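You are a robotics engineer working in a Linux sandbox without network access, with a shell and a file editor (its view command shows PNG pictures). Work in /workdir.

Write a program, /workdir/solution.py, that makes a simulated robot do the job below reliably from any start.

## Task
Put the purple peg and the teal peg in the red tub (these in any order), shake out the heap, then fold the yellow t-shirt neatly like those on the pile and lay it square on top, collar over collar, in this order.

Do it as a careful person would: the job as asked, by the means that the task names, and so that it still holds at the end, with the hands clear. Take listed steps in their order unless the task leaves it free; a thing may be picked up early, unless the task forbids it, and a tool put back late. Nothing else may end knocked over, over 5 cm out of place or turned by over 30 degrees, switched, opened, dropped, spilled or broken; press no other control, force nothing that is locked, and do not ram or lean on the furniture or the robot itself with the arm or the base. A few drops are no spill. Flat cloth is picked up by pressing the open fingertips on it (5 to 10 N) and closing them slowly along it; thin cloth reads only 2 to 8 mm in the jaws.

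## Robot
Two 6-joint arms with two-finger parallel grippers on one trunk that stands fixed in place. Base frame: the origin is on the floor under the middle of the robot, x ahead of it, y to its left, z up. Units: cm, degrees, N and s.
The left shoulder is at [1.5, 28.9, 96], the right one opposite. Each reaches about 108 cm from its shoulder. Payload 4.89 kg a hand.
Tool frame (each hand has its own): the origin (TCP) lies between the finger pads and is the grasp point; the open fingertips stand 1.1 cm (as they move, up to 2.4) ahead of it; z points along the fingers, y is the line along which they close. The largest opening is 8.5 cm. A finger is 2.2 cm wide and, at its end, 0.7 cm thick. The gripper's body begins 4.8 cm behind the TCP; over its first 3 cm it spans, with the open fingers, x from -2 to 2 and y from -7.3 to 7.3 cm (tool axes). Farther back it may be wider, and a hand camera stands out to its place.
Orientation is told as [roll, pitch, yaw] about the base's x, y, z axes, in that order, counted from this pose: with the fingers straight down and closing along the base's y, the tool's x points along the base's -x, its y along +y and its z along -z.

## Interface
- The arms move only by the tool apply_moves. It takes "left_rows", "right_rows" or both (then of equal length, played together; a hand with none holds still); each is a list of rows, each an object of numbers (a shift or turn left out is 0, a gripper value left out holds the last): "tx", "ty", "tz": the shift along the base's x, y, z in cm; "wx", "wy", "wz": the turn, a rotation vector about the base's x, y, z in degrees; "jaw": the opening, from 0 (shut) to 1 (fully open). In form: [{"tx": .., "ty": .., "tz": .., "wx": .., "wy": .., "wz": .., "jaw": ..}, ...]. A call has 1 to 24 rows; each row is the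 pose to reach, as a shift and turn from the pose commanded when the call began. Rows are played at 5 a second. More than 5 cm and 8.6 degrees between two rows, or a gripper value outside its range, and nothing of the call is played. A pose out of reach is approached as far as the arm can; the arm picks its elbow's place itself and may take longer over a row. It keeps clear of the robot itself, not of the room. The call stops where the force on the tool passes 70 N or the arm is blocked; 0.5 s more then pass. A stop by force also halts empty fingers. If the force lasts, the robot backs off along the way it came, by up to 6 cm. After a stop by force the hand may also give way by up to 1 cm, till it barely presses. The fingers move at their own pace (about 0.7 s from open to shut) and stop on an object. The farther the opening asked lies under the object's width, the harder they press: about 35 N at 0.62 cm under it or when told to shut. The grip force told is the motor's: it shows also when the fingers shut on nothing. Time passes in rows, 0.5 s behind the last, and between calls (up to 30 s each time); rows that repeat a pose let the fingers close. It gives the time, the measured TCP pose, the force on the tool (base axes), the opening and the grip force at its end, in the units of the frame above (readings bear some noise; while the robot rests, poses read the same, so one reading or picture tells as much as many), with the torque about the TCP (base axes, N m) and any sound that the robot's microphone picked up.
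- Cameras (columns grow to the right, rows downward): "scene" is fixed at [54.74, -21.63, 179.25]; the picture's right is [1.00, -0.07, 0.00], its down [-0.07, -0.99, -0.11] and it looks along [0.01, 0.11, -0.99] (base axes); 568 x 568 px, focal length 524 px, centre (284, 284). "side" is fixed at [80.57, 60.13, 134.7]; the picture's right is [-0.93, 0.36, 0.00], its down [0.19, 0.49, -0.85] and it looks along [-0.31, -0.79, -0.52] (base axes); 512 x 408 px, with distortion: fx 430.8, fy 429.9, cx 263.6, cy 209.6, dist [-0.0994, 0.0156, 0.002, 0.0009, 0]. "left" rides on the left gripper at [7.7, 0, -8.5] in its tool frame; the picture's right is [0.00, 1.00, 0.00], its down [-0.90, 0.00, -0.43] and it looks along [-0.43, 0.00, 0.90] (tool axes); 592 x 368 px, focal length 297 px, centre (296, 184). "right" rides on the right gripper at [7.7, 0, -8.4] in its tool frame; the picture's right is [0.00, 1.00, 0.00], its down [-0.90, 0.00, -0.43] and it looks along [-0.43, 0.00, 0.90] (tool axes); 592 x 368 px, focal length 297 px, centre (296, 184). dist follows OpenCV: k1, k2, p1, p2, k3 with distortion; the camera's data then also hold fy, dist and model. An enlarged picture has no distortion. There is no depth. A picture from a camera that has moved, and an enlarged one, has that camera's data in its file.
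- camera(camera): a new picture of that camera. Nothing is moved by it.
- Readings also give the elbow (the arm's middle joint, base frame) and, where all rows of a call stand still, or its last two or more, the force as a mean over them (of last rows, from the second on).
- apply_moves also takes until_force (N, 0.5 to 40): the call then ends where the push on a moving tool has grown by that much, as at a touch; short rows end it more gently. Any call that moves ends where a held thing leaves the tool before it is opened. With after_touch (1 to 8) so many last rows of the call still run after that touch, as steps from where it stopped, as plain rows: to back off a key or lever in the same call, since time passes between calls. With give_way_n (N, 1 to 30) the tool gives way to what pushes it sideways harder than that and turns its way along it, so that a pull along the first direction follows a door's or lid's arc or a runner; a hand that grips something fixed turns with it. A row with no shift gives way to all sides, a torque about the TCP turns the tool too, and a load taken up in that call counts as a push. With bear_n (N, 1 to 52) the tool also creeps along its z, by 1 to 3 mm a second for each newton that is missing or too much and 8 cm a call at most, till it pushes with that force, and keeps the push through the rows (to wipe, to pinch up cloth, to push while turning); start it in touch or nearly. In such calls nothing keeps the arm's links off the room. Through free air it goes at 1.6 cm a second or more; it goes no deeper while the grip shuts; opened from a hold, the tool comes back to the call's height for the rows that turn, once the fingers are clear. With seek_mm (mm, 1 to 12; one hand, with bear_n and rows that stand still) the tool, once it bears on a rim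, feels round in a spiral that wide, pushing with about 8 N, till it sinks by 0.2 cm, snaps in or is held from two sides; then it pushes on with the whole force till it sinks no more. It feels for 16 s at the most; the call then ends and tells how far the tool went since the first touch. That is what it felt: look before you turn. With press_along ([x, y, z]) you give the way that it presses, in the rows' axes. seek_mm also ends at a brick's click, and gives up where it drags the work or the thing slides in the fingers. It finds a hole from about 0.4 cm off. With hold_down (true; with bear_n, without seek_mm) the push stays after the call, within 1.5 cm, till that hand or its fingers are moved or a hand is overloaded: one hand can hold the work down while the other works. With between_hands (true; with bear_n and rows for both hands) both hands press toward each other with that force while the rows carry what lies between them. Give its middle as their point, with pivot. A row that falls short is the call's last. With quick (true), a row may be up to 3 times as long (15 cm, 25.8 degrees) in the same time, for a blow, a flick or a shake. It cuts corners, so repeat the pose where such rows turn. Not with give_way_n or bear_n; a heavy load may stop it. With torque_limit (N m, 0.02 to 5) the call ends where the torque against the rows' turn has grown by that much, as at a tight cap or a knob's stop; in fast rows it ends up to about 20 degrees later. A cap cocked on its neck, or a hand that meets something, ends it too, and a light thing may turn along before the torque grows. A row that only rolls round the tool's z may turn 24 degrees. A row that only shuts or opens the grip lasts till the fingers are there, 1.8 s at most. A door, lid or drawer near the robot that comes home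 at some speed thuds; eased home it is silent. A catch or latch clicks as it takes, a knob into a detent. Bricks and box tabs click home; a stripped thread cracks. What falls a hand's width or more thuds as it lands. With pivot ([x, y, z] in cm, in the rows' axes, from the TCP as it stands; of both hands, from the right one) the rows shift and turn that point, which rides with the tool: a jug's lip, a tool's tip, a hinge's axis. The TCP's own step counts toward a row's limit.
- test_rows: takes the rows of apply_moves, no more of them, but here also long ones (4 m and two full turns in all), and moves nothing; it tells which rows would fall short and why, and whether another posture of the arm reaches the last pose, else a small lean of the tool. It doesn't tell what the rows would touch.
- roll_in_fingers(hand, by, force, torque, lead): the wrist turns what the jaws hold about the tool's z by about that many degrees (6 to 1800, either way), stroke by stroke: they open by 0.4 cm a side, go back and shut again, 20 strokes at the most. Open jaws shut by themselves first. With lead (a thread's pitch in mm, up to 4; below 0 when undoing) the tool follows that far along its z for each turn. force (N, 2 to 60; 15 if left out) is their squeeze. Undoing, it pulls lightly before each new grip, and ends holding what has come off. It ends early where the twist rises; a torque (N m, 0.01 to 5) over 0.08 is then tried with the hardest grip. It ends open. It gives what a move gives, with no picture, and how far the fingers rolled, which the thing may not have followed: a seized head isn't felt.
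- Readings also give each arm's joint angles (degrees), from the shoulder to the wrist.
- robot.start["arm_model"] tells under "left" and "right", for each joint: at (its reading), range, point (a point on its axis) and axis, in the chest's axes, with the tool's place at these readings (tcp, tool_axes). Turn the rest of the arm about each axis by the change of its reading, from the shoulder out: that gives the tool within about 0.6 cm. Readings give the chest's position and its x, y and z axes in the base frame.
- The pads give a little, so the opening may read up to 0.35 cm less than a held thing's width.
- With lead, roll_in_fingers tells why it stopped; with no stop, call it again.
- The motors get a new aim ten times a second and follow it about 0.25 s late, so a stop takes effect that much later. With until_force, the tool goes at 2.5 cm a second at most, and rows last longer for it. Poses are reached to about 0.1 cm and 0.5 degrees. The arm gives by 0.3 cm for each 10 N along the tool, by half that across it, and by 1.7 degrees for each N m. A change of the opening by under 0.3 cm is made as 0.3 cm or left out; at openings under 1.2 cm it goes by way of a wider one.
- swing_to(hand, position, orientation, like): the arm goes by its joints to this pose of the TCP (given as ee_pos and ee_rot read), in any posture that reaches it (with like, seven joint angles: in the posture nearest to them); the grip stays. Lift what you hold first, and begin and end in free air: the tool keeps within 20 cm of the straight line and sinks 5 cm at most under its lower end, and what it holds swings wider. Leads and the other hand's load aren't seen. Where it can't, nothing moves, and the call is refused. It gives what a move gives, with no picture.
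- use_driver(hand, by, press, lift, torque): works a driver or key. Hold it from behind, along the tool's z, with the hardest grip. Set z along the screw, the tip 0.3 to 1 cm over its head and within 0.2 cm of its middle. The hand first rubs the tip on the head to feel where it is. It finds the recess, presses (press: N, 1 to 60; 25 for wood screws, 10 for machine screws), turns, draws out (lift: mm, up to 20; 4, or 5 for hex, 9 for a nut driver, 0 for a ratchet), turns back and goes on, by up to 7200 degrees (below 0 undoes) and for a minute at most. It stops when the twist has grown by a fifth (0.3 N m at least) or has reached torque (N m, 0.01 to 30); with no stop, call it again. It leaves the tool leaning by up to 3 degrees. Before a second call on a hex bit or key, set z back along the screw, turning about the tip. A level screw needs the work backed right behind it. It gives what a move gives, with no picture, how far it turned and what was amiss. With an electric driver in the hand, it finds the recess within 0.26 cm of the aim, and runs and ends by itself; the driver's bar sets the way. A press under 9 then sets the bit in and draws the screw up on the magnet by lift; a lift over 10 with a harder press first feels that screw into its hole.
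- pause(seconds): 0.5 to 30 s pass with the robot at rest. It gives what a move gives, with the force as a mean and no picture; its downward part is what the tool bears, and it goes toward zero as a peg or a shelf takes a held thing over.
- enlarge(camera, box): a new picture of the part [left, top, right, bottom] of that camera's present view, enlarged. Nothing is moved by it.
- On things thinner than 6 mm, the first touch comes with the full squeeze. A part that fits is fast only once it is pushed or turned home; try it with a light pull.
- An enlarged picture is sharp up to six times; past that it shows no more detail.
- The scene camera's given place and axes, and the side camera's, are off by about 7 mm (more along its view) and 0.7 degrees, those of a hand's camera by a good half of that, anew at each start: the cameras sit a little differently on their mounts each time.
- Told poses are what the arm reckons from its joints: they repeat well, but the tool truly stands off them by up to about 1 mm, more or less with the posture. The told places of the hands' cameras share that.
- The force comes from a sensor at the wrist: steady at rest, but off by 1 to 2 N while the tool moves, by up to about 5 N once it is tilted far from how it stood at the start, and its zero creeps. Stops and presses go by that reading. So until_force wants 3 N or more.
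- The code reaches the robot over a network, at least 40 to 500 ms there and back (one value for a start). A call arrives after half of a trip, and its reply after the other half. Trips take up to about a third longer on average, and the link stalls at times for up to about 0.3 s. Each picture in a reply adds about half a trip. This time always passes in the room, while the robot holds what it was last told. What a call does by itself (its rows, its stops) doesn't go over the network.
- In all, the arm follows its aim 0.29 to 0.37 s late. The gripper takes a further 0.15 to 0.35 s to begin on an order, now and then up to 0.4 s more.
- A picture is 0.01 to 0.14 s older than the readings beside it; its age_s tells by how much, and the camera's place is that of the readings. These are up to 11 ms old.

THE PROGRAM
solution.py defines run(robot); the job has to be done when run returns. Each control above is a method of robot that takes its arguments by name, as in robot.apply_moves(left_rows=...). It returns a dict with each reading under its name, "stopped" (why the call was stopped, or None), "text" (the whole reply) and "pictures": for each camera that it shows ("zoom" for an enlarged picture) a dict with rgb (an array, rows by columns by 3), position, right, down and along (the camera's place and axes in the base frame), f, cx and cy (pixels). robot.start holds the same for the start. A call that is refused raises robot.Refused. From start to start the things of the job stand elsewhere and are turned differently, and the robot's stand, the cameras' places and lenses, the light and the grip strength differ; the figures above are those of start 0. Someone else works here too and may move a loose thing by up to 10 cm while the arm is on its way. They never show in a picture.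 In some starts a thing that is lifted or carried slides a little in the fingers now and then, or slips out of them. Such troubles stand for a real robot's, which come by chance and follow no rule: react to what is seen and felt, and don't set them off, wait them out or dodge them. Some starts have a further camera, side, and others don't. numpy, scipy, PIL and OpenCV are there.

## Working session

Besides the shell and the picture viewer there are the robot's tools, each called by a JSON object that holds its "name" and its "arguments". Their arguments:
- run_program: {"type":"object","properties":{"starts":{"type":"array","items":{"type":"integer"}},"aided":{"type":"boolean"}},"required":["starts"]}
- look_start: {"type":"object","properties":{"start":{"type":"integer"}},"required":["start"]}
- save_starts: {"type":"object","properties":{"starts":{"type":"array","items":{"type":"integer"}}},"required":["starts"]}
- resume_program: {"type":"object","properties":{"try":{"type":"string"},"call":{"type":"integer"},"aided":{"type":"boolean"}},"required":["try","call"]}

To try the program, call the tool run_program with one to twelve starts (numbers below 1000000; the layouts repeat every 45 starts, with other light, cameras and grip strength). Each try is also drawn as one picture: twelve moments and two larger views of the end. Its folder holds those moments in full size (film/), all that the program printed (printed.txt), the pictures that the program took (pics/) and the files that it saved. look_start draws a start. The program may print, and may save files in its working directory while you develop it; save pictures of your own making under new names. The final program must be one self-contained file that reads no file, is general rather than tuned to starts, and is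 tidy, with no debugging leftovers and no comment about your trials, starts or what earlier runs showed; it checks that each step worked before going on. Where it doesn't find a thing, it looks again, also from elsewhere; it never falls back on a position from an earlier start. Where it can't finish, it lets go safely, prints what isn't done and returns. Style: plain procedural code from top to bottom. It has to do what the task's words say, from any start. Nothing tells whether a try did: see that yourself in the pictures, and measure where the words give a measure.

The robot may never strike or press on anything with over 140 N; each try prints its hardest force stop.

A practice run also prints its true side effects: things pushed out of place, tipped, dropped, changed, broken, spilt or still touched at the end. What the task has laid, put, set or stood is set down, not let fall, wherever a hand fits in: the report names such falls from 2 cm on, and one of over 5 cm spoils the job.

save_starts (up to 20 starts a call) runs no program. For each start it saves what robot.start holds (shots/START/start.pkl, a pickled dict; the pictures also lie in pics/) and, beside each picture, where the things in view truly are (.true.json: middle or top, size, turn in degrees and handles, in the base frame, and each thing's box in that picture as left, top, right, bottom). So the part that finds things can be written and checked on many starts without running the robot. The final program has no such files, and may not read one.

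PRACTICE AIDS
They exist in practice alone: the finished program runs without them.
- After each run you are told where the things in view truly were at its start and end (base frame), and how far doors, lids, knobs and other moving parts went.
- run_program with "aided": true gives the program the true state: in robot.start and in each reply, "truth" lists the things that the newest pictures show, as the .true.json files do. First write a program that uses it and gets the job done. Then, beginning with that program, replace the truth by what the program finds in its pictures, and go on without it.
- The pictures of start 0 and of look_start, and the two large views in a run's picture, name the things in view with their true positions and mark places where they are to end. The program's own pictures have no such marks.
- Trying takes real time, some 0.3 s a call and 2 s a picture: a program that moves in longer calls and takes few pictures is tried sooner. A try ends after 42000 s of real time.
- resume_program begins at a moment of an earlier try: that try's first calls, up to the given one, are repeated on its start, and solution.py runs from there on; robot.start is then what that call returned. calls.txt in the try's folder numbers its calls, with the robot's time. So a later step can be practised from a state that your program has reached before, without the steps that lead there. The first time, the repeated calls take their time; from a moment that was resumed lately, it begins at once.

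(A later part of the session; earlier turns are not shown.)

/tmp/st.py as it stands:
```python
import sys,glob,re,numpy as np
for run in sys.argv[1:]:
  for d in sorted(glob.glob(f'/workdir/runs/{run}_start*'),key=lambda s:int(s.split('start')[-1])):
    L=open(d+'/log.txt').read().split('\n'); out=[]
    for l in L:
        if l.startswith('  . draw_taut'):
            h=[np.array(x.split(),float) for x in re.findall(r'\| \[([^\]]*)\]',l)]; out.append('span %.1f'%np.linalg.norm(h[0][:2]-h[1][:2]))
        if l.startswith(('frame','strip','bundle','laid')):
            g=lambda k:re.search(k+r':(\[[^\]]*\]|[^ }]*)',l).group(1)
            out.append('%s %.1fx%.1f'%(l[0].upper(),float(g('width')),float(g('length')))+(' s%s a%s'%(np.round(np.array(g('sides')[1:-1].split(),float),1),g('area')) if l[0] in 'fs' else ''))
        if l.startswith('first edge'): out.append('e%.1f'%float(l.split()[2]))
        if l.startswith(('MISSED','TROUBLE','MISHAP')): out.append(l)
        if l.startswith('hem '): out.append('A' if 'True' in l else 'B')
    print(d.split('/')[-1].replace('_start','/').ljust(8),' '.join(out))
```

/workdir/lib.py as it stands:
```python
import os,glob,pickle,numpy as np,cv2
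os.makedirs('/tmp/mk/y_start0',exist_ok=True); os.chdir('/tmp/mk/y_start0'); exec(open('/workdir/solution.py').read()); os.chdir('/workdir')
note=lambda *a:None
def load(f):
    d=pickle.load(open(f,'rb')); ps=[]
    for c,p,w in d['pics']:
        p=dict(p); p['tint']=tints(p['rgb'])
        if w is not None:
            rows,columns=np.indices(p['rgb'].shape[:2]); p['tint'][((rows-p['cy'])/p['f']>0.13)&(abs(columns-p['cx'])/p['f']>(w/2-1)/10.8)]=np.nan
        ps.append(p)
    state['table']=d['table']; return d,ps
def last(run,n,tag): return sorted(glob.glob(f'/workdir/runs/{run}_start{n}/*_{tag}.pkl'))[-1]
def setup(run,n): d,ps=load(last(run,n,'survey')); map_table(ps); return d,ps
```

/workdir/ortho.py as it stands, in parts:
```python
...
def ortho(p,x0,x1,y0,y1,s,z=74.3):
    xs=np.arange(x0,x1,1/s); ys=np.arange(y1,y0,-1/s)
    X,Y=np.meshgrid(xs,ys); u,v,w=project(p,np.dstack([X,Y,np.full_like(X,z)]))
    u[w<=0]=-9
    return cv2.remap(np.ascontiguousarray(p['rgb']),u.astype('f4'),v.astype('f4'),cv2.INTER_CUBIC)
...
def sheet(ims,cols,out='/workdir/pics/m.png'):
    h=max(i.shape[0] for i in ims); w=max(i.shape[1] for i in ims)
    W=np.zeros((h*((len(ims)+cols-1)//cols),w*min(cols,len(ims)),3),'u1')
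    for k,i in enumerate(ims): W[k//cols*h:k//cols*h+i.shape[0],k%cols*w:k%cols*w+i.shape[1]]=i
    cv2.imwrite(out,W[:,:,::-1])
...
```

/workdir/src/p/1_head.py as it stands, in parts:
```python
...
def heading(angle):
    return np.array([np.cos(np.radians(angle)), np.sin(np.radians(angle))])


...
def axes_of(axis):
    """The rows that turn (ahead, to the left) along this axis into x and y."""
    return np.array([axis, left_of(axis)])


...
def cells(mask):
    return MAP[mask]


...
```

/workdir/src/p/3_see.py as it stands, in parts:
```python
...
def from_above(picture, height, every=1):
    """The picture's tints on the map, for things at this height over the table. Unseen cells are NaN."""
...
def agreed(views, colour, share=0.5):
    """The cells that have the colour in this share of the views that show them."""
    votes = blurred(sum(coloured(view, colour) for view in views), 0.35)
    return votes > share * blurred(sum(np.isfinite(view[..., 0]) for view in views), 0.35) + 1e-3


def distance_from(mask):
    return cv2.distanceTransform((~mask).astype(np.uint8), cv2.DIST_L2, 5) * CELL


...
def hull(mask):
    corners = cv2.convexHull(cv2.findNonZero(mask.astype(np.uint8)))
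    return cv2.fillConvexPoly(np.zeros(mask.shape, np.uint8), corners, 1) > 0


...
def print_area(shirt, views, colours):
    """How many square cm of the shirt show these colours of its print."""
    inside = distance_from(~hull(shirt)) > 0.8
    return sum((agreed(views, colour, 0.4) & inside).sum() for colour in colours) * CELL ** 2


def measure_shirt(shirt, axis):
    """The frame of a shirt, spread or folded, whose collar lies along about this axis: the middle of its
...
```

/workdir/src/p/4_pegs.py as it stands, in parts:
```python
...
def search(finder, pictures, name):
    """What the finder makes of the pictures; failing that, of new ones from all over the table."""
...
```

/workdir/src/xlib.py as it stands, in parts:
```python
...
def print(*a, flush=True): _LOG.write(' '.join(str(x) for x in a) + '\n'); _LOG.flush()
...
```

```bash
cd /workdir; python3 /tmp/st.py 011 012 013 | cut -c1-150; python3 view.py 6 4 36 heap,lay1,lay2 013 138,135,145,146,136,142
```

```text
011/45   span 39.9 B span 28.6 F 31.9x41.4 s[18.8 19.2] a1362 span 36.7 F 31.7x39.3 s[20.1 20. ] a1292 TROUBLE stopped in row 14 (right hand): the for
011/46   span 38.7 A span 27.8 F 30.4x41.8 s[19.7 22.6] a1340 span 45.9 F 30.9x39.1 s[21.6 24.1] a1293 e10.0 S 18.3x40.2 s[ 9.5 10.7] a726.9 B 18.8x21
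011/48   span 40.3 B span 28.5 F 31.6x42.0 s[21.5 20.5] a1375 span 44.9 F 31.5x38.3 s[24.4 21.9] a1286 TROUBLE a hand fell short of its goal
011/49   
011/51   
011/52   span 39.7 B span 28.5 F 31.8x42.3 s[18.9 19.8] a1388 span 38.5 F 31.5x39.6 s[21.2 21. ] a1310 e8.8 S 18.9x39.8 s[9.6 9.7] a726.6 B 18.8x20.5 
011/54   MISHAP the peg is not in the fingers span 39.3 A span 29.2 F 30.9x43.6 s[23.6 22.4] a1439 span 49.8 F 31.4x39.8 s[24.8 24.6] a1346 MISSED the
011/55   
011/56   
011/59   span 39.9 B span 28.4 F 31.6x41.8 s[18.8 20.9] a1365 span 40.8 F 31.8x38.7 s[20.9 22.8] a1294 e8.7 S 18.3x40.2 s[9.4 9.4] a729.1 B 18.5x21.0 
011/61   span 39.9 B span 28.5 F 31.9x40.5 s[17.9 23. ] a1353 span 42.4 F 31.2x38.0 s[19.2 22.1] a1220 e8.1 S 19.7x40.8 s[10.2 10.8] a777.8 B 20.1x22.
011/62   TROUBLE the red tub was not found
012/90   MISHAP the peg is not in the fingers span 39.5 B span 28.4 F 31.5x41.0 s[18.8 23. ] a1369 TROUBLE a hand fell short of its goal
012/91   span 38.5 A span 26.6 F 30.3x40.6 s[22.7 19.6] a1267 e8.2 S 18.5x40.6 s[ 9.4 10.2] a735 B 19.4x20.3 B 21.1x19.7 L 20.8x19.2 L 20.9x19.6
012/92   MISHAP the peg is not in the fingers span 37.8 A span 28.2 F 30.1x41.1 s[20.2 20.6] a1280 e8.9 S 18.0x42.8 s[ 9.2 10. ] a771.9 B 19.2x20.7 B 
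012/93   MISHAP the peg is not in the fingers span 39.0 B span 27.0 F 31.4x42.1 s[18.4 18.6] a1335 e8.7 S 18.5x42.5 s[9.5 9.4] a764.1 B 18.6x20.6 B 19
012/94   span 38.1 A span 28.7 F 30.7x42.8 s[22.8 22.7] a1399 e8.6 S 18.1x42.8 s[9.2 9.7] a759.6 B 18.9x20.2 B 19.6x19.4 TROUBLE a hand fell short of 
012/96   span 40.5 B span 28.7 F 31.7x41.1 s[18.3 21.4] a1350 e9.2 S 18.2x41.9 s[ 9.3 10.2] a766.8 B 18.6x22.3 B 19.6x24.5 L 18.4x20.9 L 18.4x20.9
012/97   span 40.2 B span 28.0 F 31.6x41.5 s[20.1 19.9] a1376 MISSED the fingers came down on something MISSED the fingers came down on something MISS
012/99   span 39.3 A span 28.5 F 30.8x42.0 s[21.1 21.4] a1346 e8.9 S 18.6x42.5 s[9.5 9.5] a782.4 B 19.9x22.1 B 20.9x24.5 TROUBLE a hand fell short of 
012/100  span 38.7 A span 29.3 F 31.1x43.2 s[21.1 21.4] a1383 e10.0 MISSED the fingers caught no cloth MISSED the fingers caught no cloth S 19.2x43.1 
012/101  MISHAP stopped in row 11 (right hand): the held thing left the tool; the commanded pose is now the measured one span 39.8 A span 28.7 F 30.5x
012/104  span 40.5 B span 28.1 F 31.6x42.5 s[21.3 19.3] a1390 e10.0 S 17.9x42.8 s[9.1 9.1] a757.9 B 18.4x21.6 B 20.4x21.8 L 20.3x20.3 L 20.2x20.8
012/107  span 39.1 A span 28.9 F 30.8x42.3 s[23.6 22.2] a1380 e8.7 S 18.7x42.9 s[9.5 9.9] a798.4 B 19.3x21.1 B 20.1x21.1 L 21.0x20.2 L 20.9x20.4
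013/135  span 38.9 B span 28.5 F 31.6x40.4 s[18.2 19.3] a1305 e7.2 S 18.1x41.6 s[9.3 9.3] a745.9 B 18.3x21.9 B 19.1x18.0 L 20.6x19.3
013/136  span 37.8 A span 27.4 F 30.1x42.7 s[22.9 21.9] a1358 e7.8 S 17.5x42.2 s[9.2 8.8] a739 B 18.5x20.8 B 19.7x20.3 L 20.5x19.4
013/137  span 38.0 A span 28.8 F 30.8x42.6 s[23.8 19.4] a1362 e8.7 S 16.9x42.7 s[9.1 9.3] a732.2 B 18.1x22.3 B 19.0x24.3 L 18.4x22.1
013/138  span 39.6 B span 29.0 F 32.0x42.1 s[18.5 20.8] a1388 e8.8 S 17.6x42.7 s[9.  9.3] a739.9 B 17.8x21.6 B 18.0x20.5 L 12.3x25.2
013/139  span 38.8 A span 29.0 F 30.3x42.4 s[22.9 20.9] a1355 e8.8 S 17.9x43.8 s[9.4 9.8] a788.8 B 19.7x21.3 L 20.2x18.2
013/141  span 39.9 B span 27.5 F 31.6x41.5 s[21. 20.] a1356 e7.7 S 17.1x42.0 s[8.8 8.7] a714.3 B 17.4x21.7 B 18.3x24.1 L 18.6x22.1
013/142  span 39.0 B span 27.3 F 31.8x41.2 s[19.5 20.5] a1357 e7.3 S 16.8x41.9 s[8.6 8.7] a699.5 B 16.7x21.8 B 17.4x17.2 L 24.1x18.0
013/144  span 38.0 A span 27.6 F 29.4x41.3 s[22.4 19.4] a1273 e9.1 S 17.6x41.2 s[9.7 9.3] a732.7 B 19.0x20.7 B 20.9x21.0 L 22.1x21.8
013/145  MISHAP the peg is not in the fingers MISHAP stopped in row 8 (right hand): the held thing left the tool; the commanded pose is now the measur
013/146  span 39.1 A span 27.9 F 30.5x43.2 s[19.2 20.6] a1322 e8.2 S 17.4x42.7 s[8.9 9.1] a732.6 B 17.9x20.7 B 18.5x22.6 L 21.0x19.8
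013/149  span 40.4 B span 27.6 F 31.6x42.1 s[20.8 22.5] a1410 e8.5 S 17.1x42.6 s[8.8 9.1] a739.5 TROUBLE the fingers caught no cloth
013/152  span 39.0 A span 29.9 F 31.1x41.6 s[24.4 22.7] a1400 e9.1 S 18.0x41.4 s[9.3 9.3] a747.4 B 19.3x22.3 L 20.0x22.8
```

View /workdir/pics/m.png

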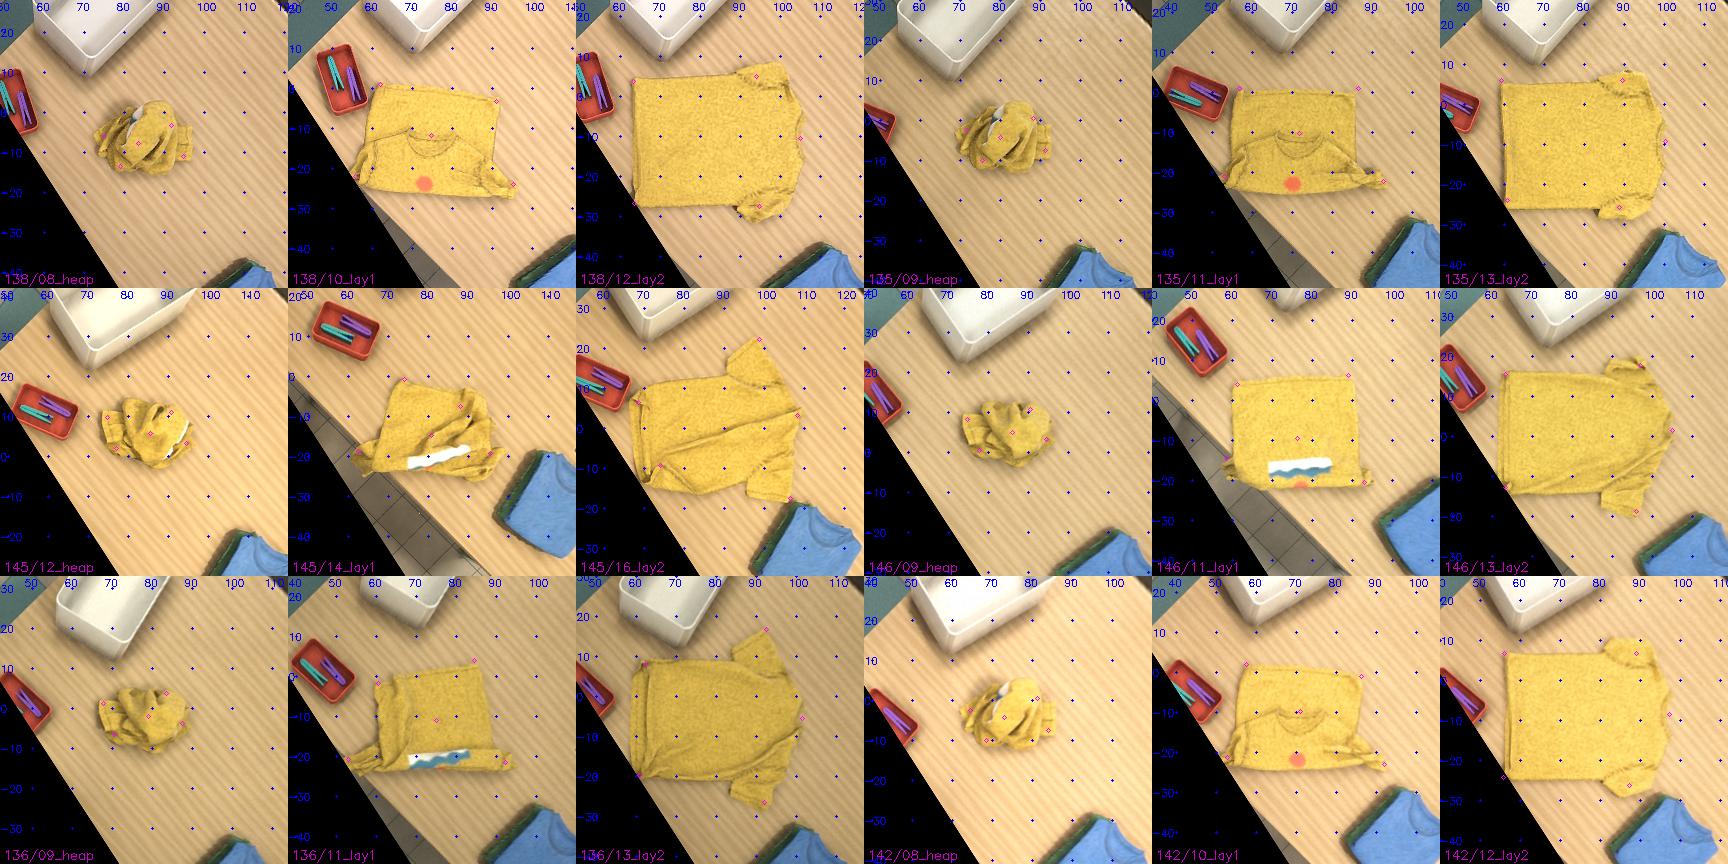

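```bash
cd /workdir; cat > /tmp/g2.py <<'E'
exec(open('/workdir/lib.py').read())
import re
for run in ('011','012','013','014'):
  for d in sorted(glob.glob(f'/workdir/runs/{run}_start*'),key=lambda s:int(s.split('start')[-1])):
    fs=sorted(glob.glob(d+'/*_lay2.pkl'))
    if not fs: continue
    D,ps=load(fs[0]); m=np.unpackbits(D['mask']).reshape(480,600)>0
    L=[l for l in open(d+'/log.txt') if l.startswith('frame')][0]; ax=heading(float(re.search(r'axis:<([^>]*)>',L).group(1)))
    f=measure_shirt(m,ax); P=(cells(m)-f['origin'])@axes_of(f['axis']).T
    w=[np.ptp(P[abs(P[:,0]-s)<0.5,1]) for s in (2.5,5,8,12,16,20)]
    views=[from_above(p,0.5) for p in ps]
    t=D['truth']['yellow t-shirt'] if D['truth'] and 'yellow t-shirt' in D['truth'] else None
    nk=axes_of(f['axis'])@(np.array(t['neck'][:2])-f['origin']) if t else None
    print(run,d.split('start')[-1].ljust(4),'%.1f x %.1f'%(f['width'],f['length']),np.round(w,1),'min %.1f'%min(w),'area %.0f'%f['area'],'print %.1f'%print_area(m,views,('red','teal','white')),'neck',nk,t and t['lies_open'])
print()
for run in ('014',):
  for d in sorted(glob.glob(f'/workdir/runs/{run}_start*'),key=lambda s:int(s.split('start')[-1])):
    out=[]
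    for f in sorted(glob.glob(d+'/*_bundle.pkl')+glob.glob(d+'/*_laid.pkl')):
        D,ps=load(f); m=np.unpackbits(D['mask']).reshape(480,600)>0; h=1.2 if 'bundle' in f else D['pile']['height']+1.2
        views=[from_above(p,h) for p in ps]; out.append([round(print_area(m,views,(c,))) for c in ('red','teal','blue','white')])
    print(d.split('start')[-1],out)
E
python3 /tmp/g2.py
```

```text
011 45   31.9 x 41.4 [31.8 31.8 31.8 32.  32.  32. ] min 31.8 area 1362 print 0.0 neck [41.6  0.2] 0.91
011 46   30.4 x 41.8 [29.5 29.8 30.3 30.5 31.  31. ] min 29.5 area 1340 print 0.0 neck [41.1  1. ] 0.88
011 48   31.6 x 42.0 [31.5 31.5 31.8 31.5 31.5 31.5] min 31.5 area 1375 print 0.0 neck [41.   0.4] 0.93
011 52   31.8 x 42.3 [32.  31.8 31.8 32.  31.8 32.3] min 31.8 area 1388 print 0.0 neck [42.6  0.2] 0.93
011 54   31.0 x 43.7 [31.3 30.8 30.8 31.  31.3 31. ] min 30.8 area 1439 print 0.0 neck [43.7 -0.4] 0.93
011 59   31.6 x 41.7 [32.3 31.5 31.5 31.5 31.5 31.8] min 31.5 area 1365 print 0.0 neck [41.2  0.1] 0.92
011 61   31.9 x 40.7 [32.  32.  31.8 31.8 31.8 31.8] min 31.8 area 1353 print 0.0 neck [40.7  1.1] 0.91
012 90   31.5 x 41.0 [31.5 31.5 31.5 31.5 31.5 31.5] min 31.5 area 1369 print 0.0 neck [41.7  0.9] 0.93
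012 91   30.3 x 40.6 [30.8 30.5 30.5 30.3 30.  29.3] min 29.3 area 1267 print 0.0 neck [41.1 -0.4] 0.86
012 92   30.1 x 41.1 [30.5 30.  30.  30.3 30.  29.5] min 29.5 area 1280 print 0.0 neck [41.4  0.3] 0.86
012 93   31.4 x 42.1 [31.1 31.6 31.4 31.4 31.4 31.3] min 31.1 area 1335 print 0.0 neck [42.5  0.5] 0.9
012 94   30.7 x 42.8 [30.7 30.5 30.5 30.8 30.8 31. ] min 30.5 area 1399 print 0.0 neck [43.2  0.6] 0.96
012 96   31.7 x 41.1 [31.8 31.8 31.8 31.8 31.6 31.6] min 31.6 area 1350 print 0.0 neck [42.   0.4] 0.92
012 97   31.6 x 41.5 [31.8 31.8 31.8 31.5 31.5 31.8] min 31.5 area 1376 print 0.0 neck [41.9 -0. ] 0.92
012 99   30.8 x 42.0 [31.3 30.8 30.8 31.  30.8 30.8] min 30.8 area 1346 print 0.0 neck [43.   1.3] 0.92
012 100  31.1 x 43.2 [31.2 31.3 31.3 31.3 30.8 30.8] min 30.8 area 1383 print 0.0 neck [43.2  0.1] 0.92
012 101  30.5 x 42.0 [31.  30.5 30.5 30.3 30.5 30.8] min 30.3 area 1394 print 0.0 neck [42.9  0.9] 0.96
012 104  31.6 x 42.6 [31.3 31.6 31.6 31.6 31.6 31.6] min 31.3 area 1390 print 0.0 neck [41.8  0.4] 0.92
012 107  30.8 x 42.3 [31.  30.8 30.5 30.8 31.  30.5] min 30.5 area 1380 print 0.1 neck [42.   1.1] 0.93
013 135  31.6 x 40.4 [31.5 31.5 31.8 31.5 31.8 31.8] min 31.5 area 1305 print 0.0 neck [40.3  0.4] 0.89
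013 136  30.1 x 42.7 [30.  30.  29.8 30.3 30.3 30.3] min 29.8 area 1358 print 0.0 neck [42.8  0.9] 0.93
013 137  30.8 x 42.6 [30.3 30.6 30.8 31.1 30.8 30.3] min 30.3 area 1362 print 0.0 neck [42.7 -0.2] 0.93
013 138  32.0 x 42.1 [32.1 32.1 31.8 32.1 32.1 32.3] min 31.8 area 1388 print 0.0 neck [41.5 -0.2] 0.91
013 139  30.3 x 42.4 [31.3 30.5 30.3 30.5 30.3 30.3] min 30.3 area 1355 print 0.0 neck [42.   0.6] 0.9
013 141  31.6 x 41.5 [31.5 31.5 31.5 31.5 31.5 31.5] min 31.5 area 1356 print 0.0 neck [41.   0.1] 0.92
013 142  31.8 x 41.2 [32.3 32.  31.8 31.8 31.8 31.8] min 31.8 area 1357 print 0.0 neck [41.4  0.4] 0.92
013 144  29.4 x 41.3 [29.5 28.8 29.3 29.8 29.8 29.5] min 28.8 area 1273 print 0.0 neck [41.5 -1.2] 0.86
013 145  27.6 x 40.9 [24.3 25.8 26.8 27.8 29.3 29. ] min 24.3 area 1216 print 0.0 neck [41.   5.7] 0.82
013 146  30.5 x 43.2 [31.  31.  30.5 30.5 30.3 30. ] min 30.0 area 1322 print 0.0 neck [43.2  0.9] 0.9
013 149  31.6 x 42.1 [30.8 31.  31.5 31.8 31.8 31.8] min 30.8 area 1410 print 0.0 neck [41.1  0.8] 0.94
013 152  31.1 x 41.6 [31.6 31.1 31.1 31.1 31.1 31.1] min 31.1 area 1400 print 9.5 neck [41.8  1.8] 0.93
014 180  31.7 x 42.2 [31.8 31.8 31.8 31.5 31.5 31.8] min 31.5 area 1381 print 0.0 neck [42.3  0. ] 0.93
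014 183  31.3 x 41.8 [31.3 31.3 31.3 31.3 31.3 31.3] min 31.3 area 1355 print 0.0 neck [42.1  0.9] 0.92
014 184  30.8 x 42.8 [31.3 30.8 30.8 30.5 30.8 31. ] min 30.5 area 1409 print 0.0 neck [43.1  0.8] 0.95
014 185  30.5 x 41.7 [31.3 30.8 30.5 30.3 30.5 30. ] min 30.0 area 1337 print 0.0 neck [41.8 -0. ] 0.88
014 188  30.6 x 40.7 [31.1 30.6 30.6 30.6 30.6 30.6] min 30.6 area 1359 print 2.7 neck [41.   1.2] 0.93
014 189  29.6 x 43.6 [28.8 29.1 29.3 29.8 30.1 29.8] min 28.8 area 1353 print 0.0 neck [43.7 -1.1] 0.91
014 190  30.9 x 42.7 [30.8 31.  30.8 31.  31.  30.8] min 30.8 area 1429 print 0.0 neck [43.  -0.2] 0.97
014 192  30.2 x 43.0 [30.5 30.3 30.  30.  30.5 30.3] min 30.0 area 1371 print 4.9 neck [43.4 -0.2] 0.92
014 193  31.0 x 43.5 [31.5 31.  30.8 31.  31.3 31. ] min 30.8 area 1423 print 0.0 neck [43.5  0.7] 0.95
014 195  30.3 x 42.2 [30.3 30.3 30.3 30.3 30.3 30.6] min 30.3 area 1369 print 0.0 neck [42.4 -0.3] 0.92
014 198  29.7 x 40.9 [29.5 29.  29.8 30.  30.  30.3] min 29.0 area 1330 print 14.8 neck [40.8  0. ] 0.88
014 199  29.8 x 43.0 [28.  29.3 29.3 30.3 30.3 30.5] min 28.0 area 1374 print 0.7 neck [43.2  0.3] 0.93

180 [[0, 0, 0, 0], [12, 0, 0, 38], [13, 0, 4, 43]]
183 [[0, 0, 0, 0], [10, 0, 4, 23], [14, 0, 1, 43]]
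184 [[0, 0, 0, 0], [12, 0, 0, 44], [6, 0, 10, 34]]
185 [[0, 0, 0, 0], [8, 0, 0, 36], [6, 0, 1, 48]]
188 [[0, 0, 0, 0], [8, 0, 0, 39], [0, 0, 0, 43]]
189 [[0, 0, 0, 0], [11, 0, 6, 37], [11, 0, 14, 42]]
190 [[0, 0, 0, 0], [12, 0, 1, 36], [8, 0, 0, 47]]
192 [[0, 0, 0, 0], [11, 0, 0, 39], [6, 0, 1, 38]]
193 [[0, 0, 0, 0], [6, 0, 2, 43], [0, 0, 0, 48]]
195 [[0, 0, 0, 0], [13, 0, 0, 38], [11, 0, 15, 39]]
198 [[0, 0, 0, 0], [10, 0, 3, 37], [12, 0, 3, 53]]
199 [[0, 0, 0, 0], [3, 0, 0, 43], [4, 0, 0, 30]]
```

```bash
cd /workdir; grep -h '^print' runs/01[1-4]_start*/log.txt | sort -k5 -n | awk '{printf "%s/%s/%s/%s  ", $2,$3,$4,$5} END {print ""}'; cat > /tmp/g3.py <<'E'
exec(open('/workdir/lib.py').read())
from ortho import sheet,ortho
ims=[]
for run,n in (('014',198),('013',152),('014',192),('014',188)):
    D,ps=load(last(run,n,'lay2')); m=np.unpackbits(D['mask']).reshape(480,600)>0; views=[from_above(p,0.5) for p in ps]
    inside = distance_from(~hull(m)) > 0.8
    im=ortho(ps[0],20,140,-85,65,4,74.5).copy()
    for c,col in (('red',(255,0,0)),('teal',(0,255,255)),('white',(255,0,255))):
        a=agreed(views,c,0.4)&inside; print(n,c,a.sum()/16,(a&m).sum()/16); im[np.rot90(a)]=col
    ims.append(im[150:450,100:420])
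sheet(ims,4)
E
python3 /tmp/g3.py
```

```text
10.06/0/0/0  10.44/0/0/0  10.5/0/0/0  10.75/0/0/0  10.88/0/0/0  11.56/0/0/0  11.69/0/0/0  2.25/0/0/0  7/0/0/0  7.5/0/0/0  7.688/0/0/0  8.062/0/0/0  8.875/0/0/0  8.875/0/0/0  8.938/0/0/0  9.188/0/0/0  9.438/0/0/0  0/0/11.69/28.88  0/0/4.25/33.88  0/0/6.812/35  0/0/15.06/37.44  1.312/0/0.9375/37.44  0/0/0/37.62  2.688/0/12/37.62  0/0/0/37.75  0/0/5/37.94  0.125/0/0/38  1.625/0/0/38.25  0/0/10.94/38.56  0/0/8.625/39.12  0.9375/0/0/39.31  0.25/0/3/39.5  0.1875/0/8.562/40.06  0/0/0/40.62  2.188/0/0/41.56  1.375/0/1.375/42.56  0/0/6.562/42.75  0/0/9.125/43  0.375/0/0.0625/43.5  0/0/5.812/44.5  0.0625/0/0.4375/45.44  0.8125/0/0.125/48.06  0/0/0/53  
198 red 0.0 0.0
198 teal 0.0 0.0
198 white 14.75 0.0
152 red 0.0 0.0
152 teal 0.0 0.0
152 white 9.5 0.0
192 red 0.0 0.0
192 teal 0.0 0.0
192 white 4.9375 0.0
188 red 0.0 0.0
188 teal 0.0 0.0
188 white 2.6875 0.0
```

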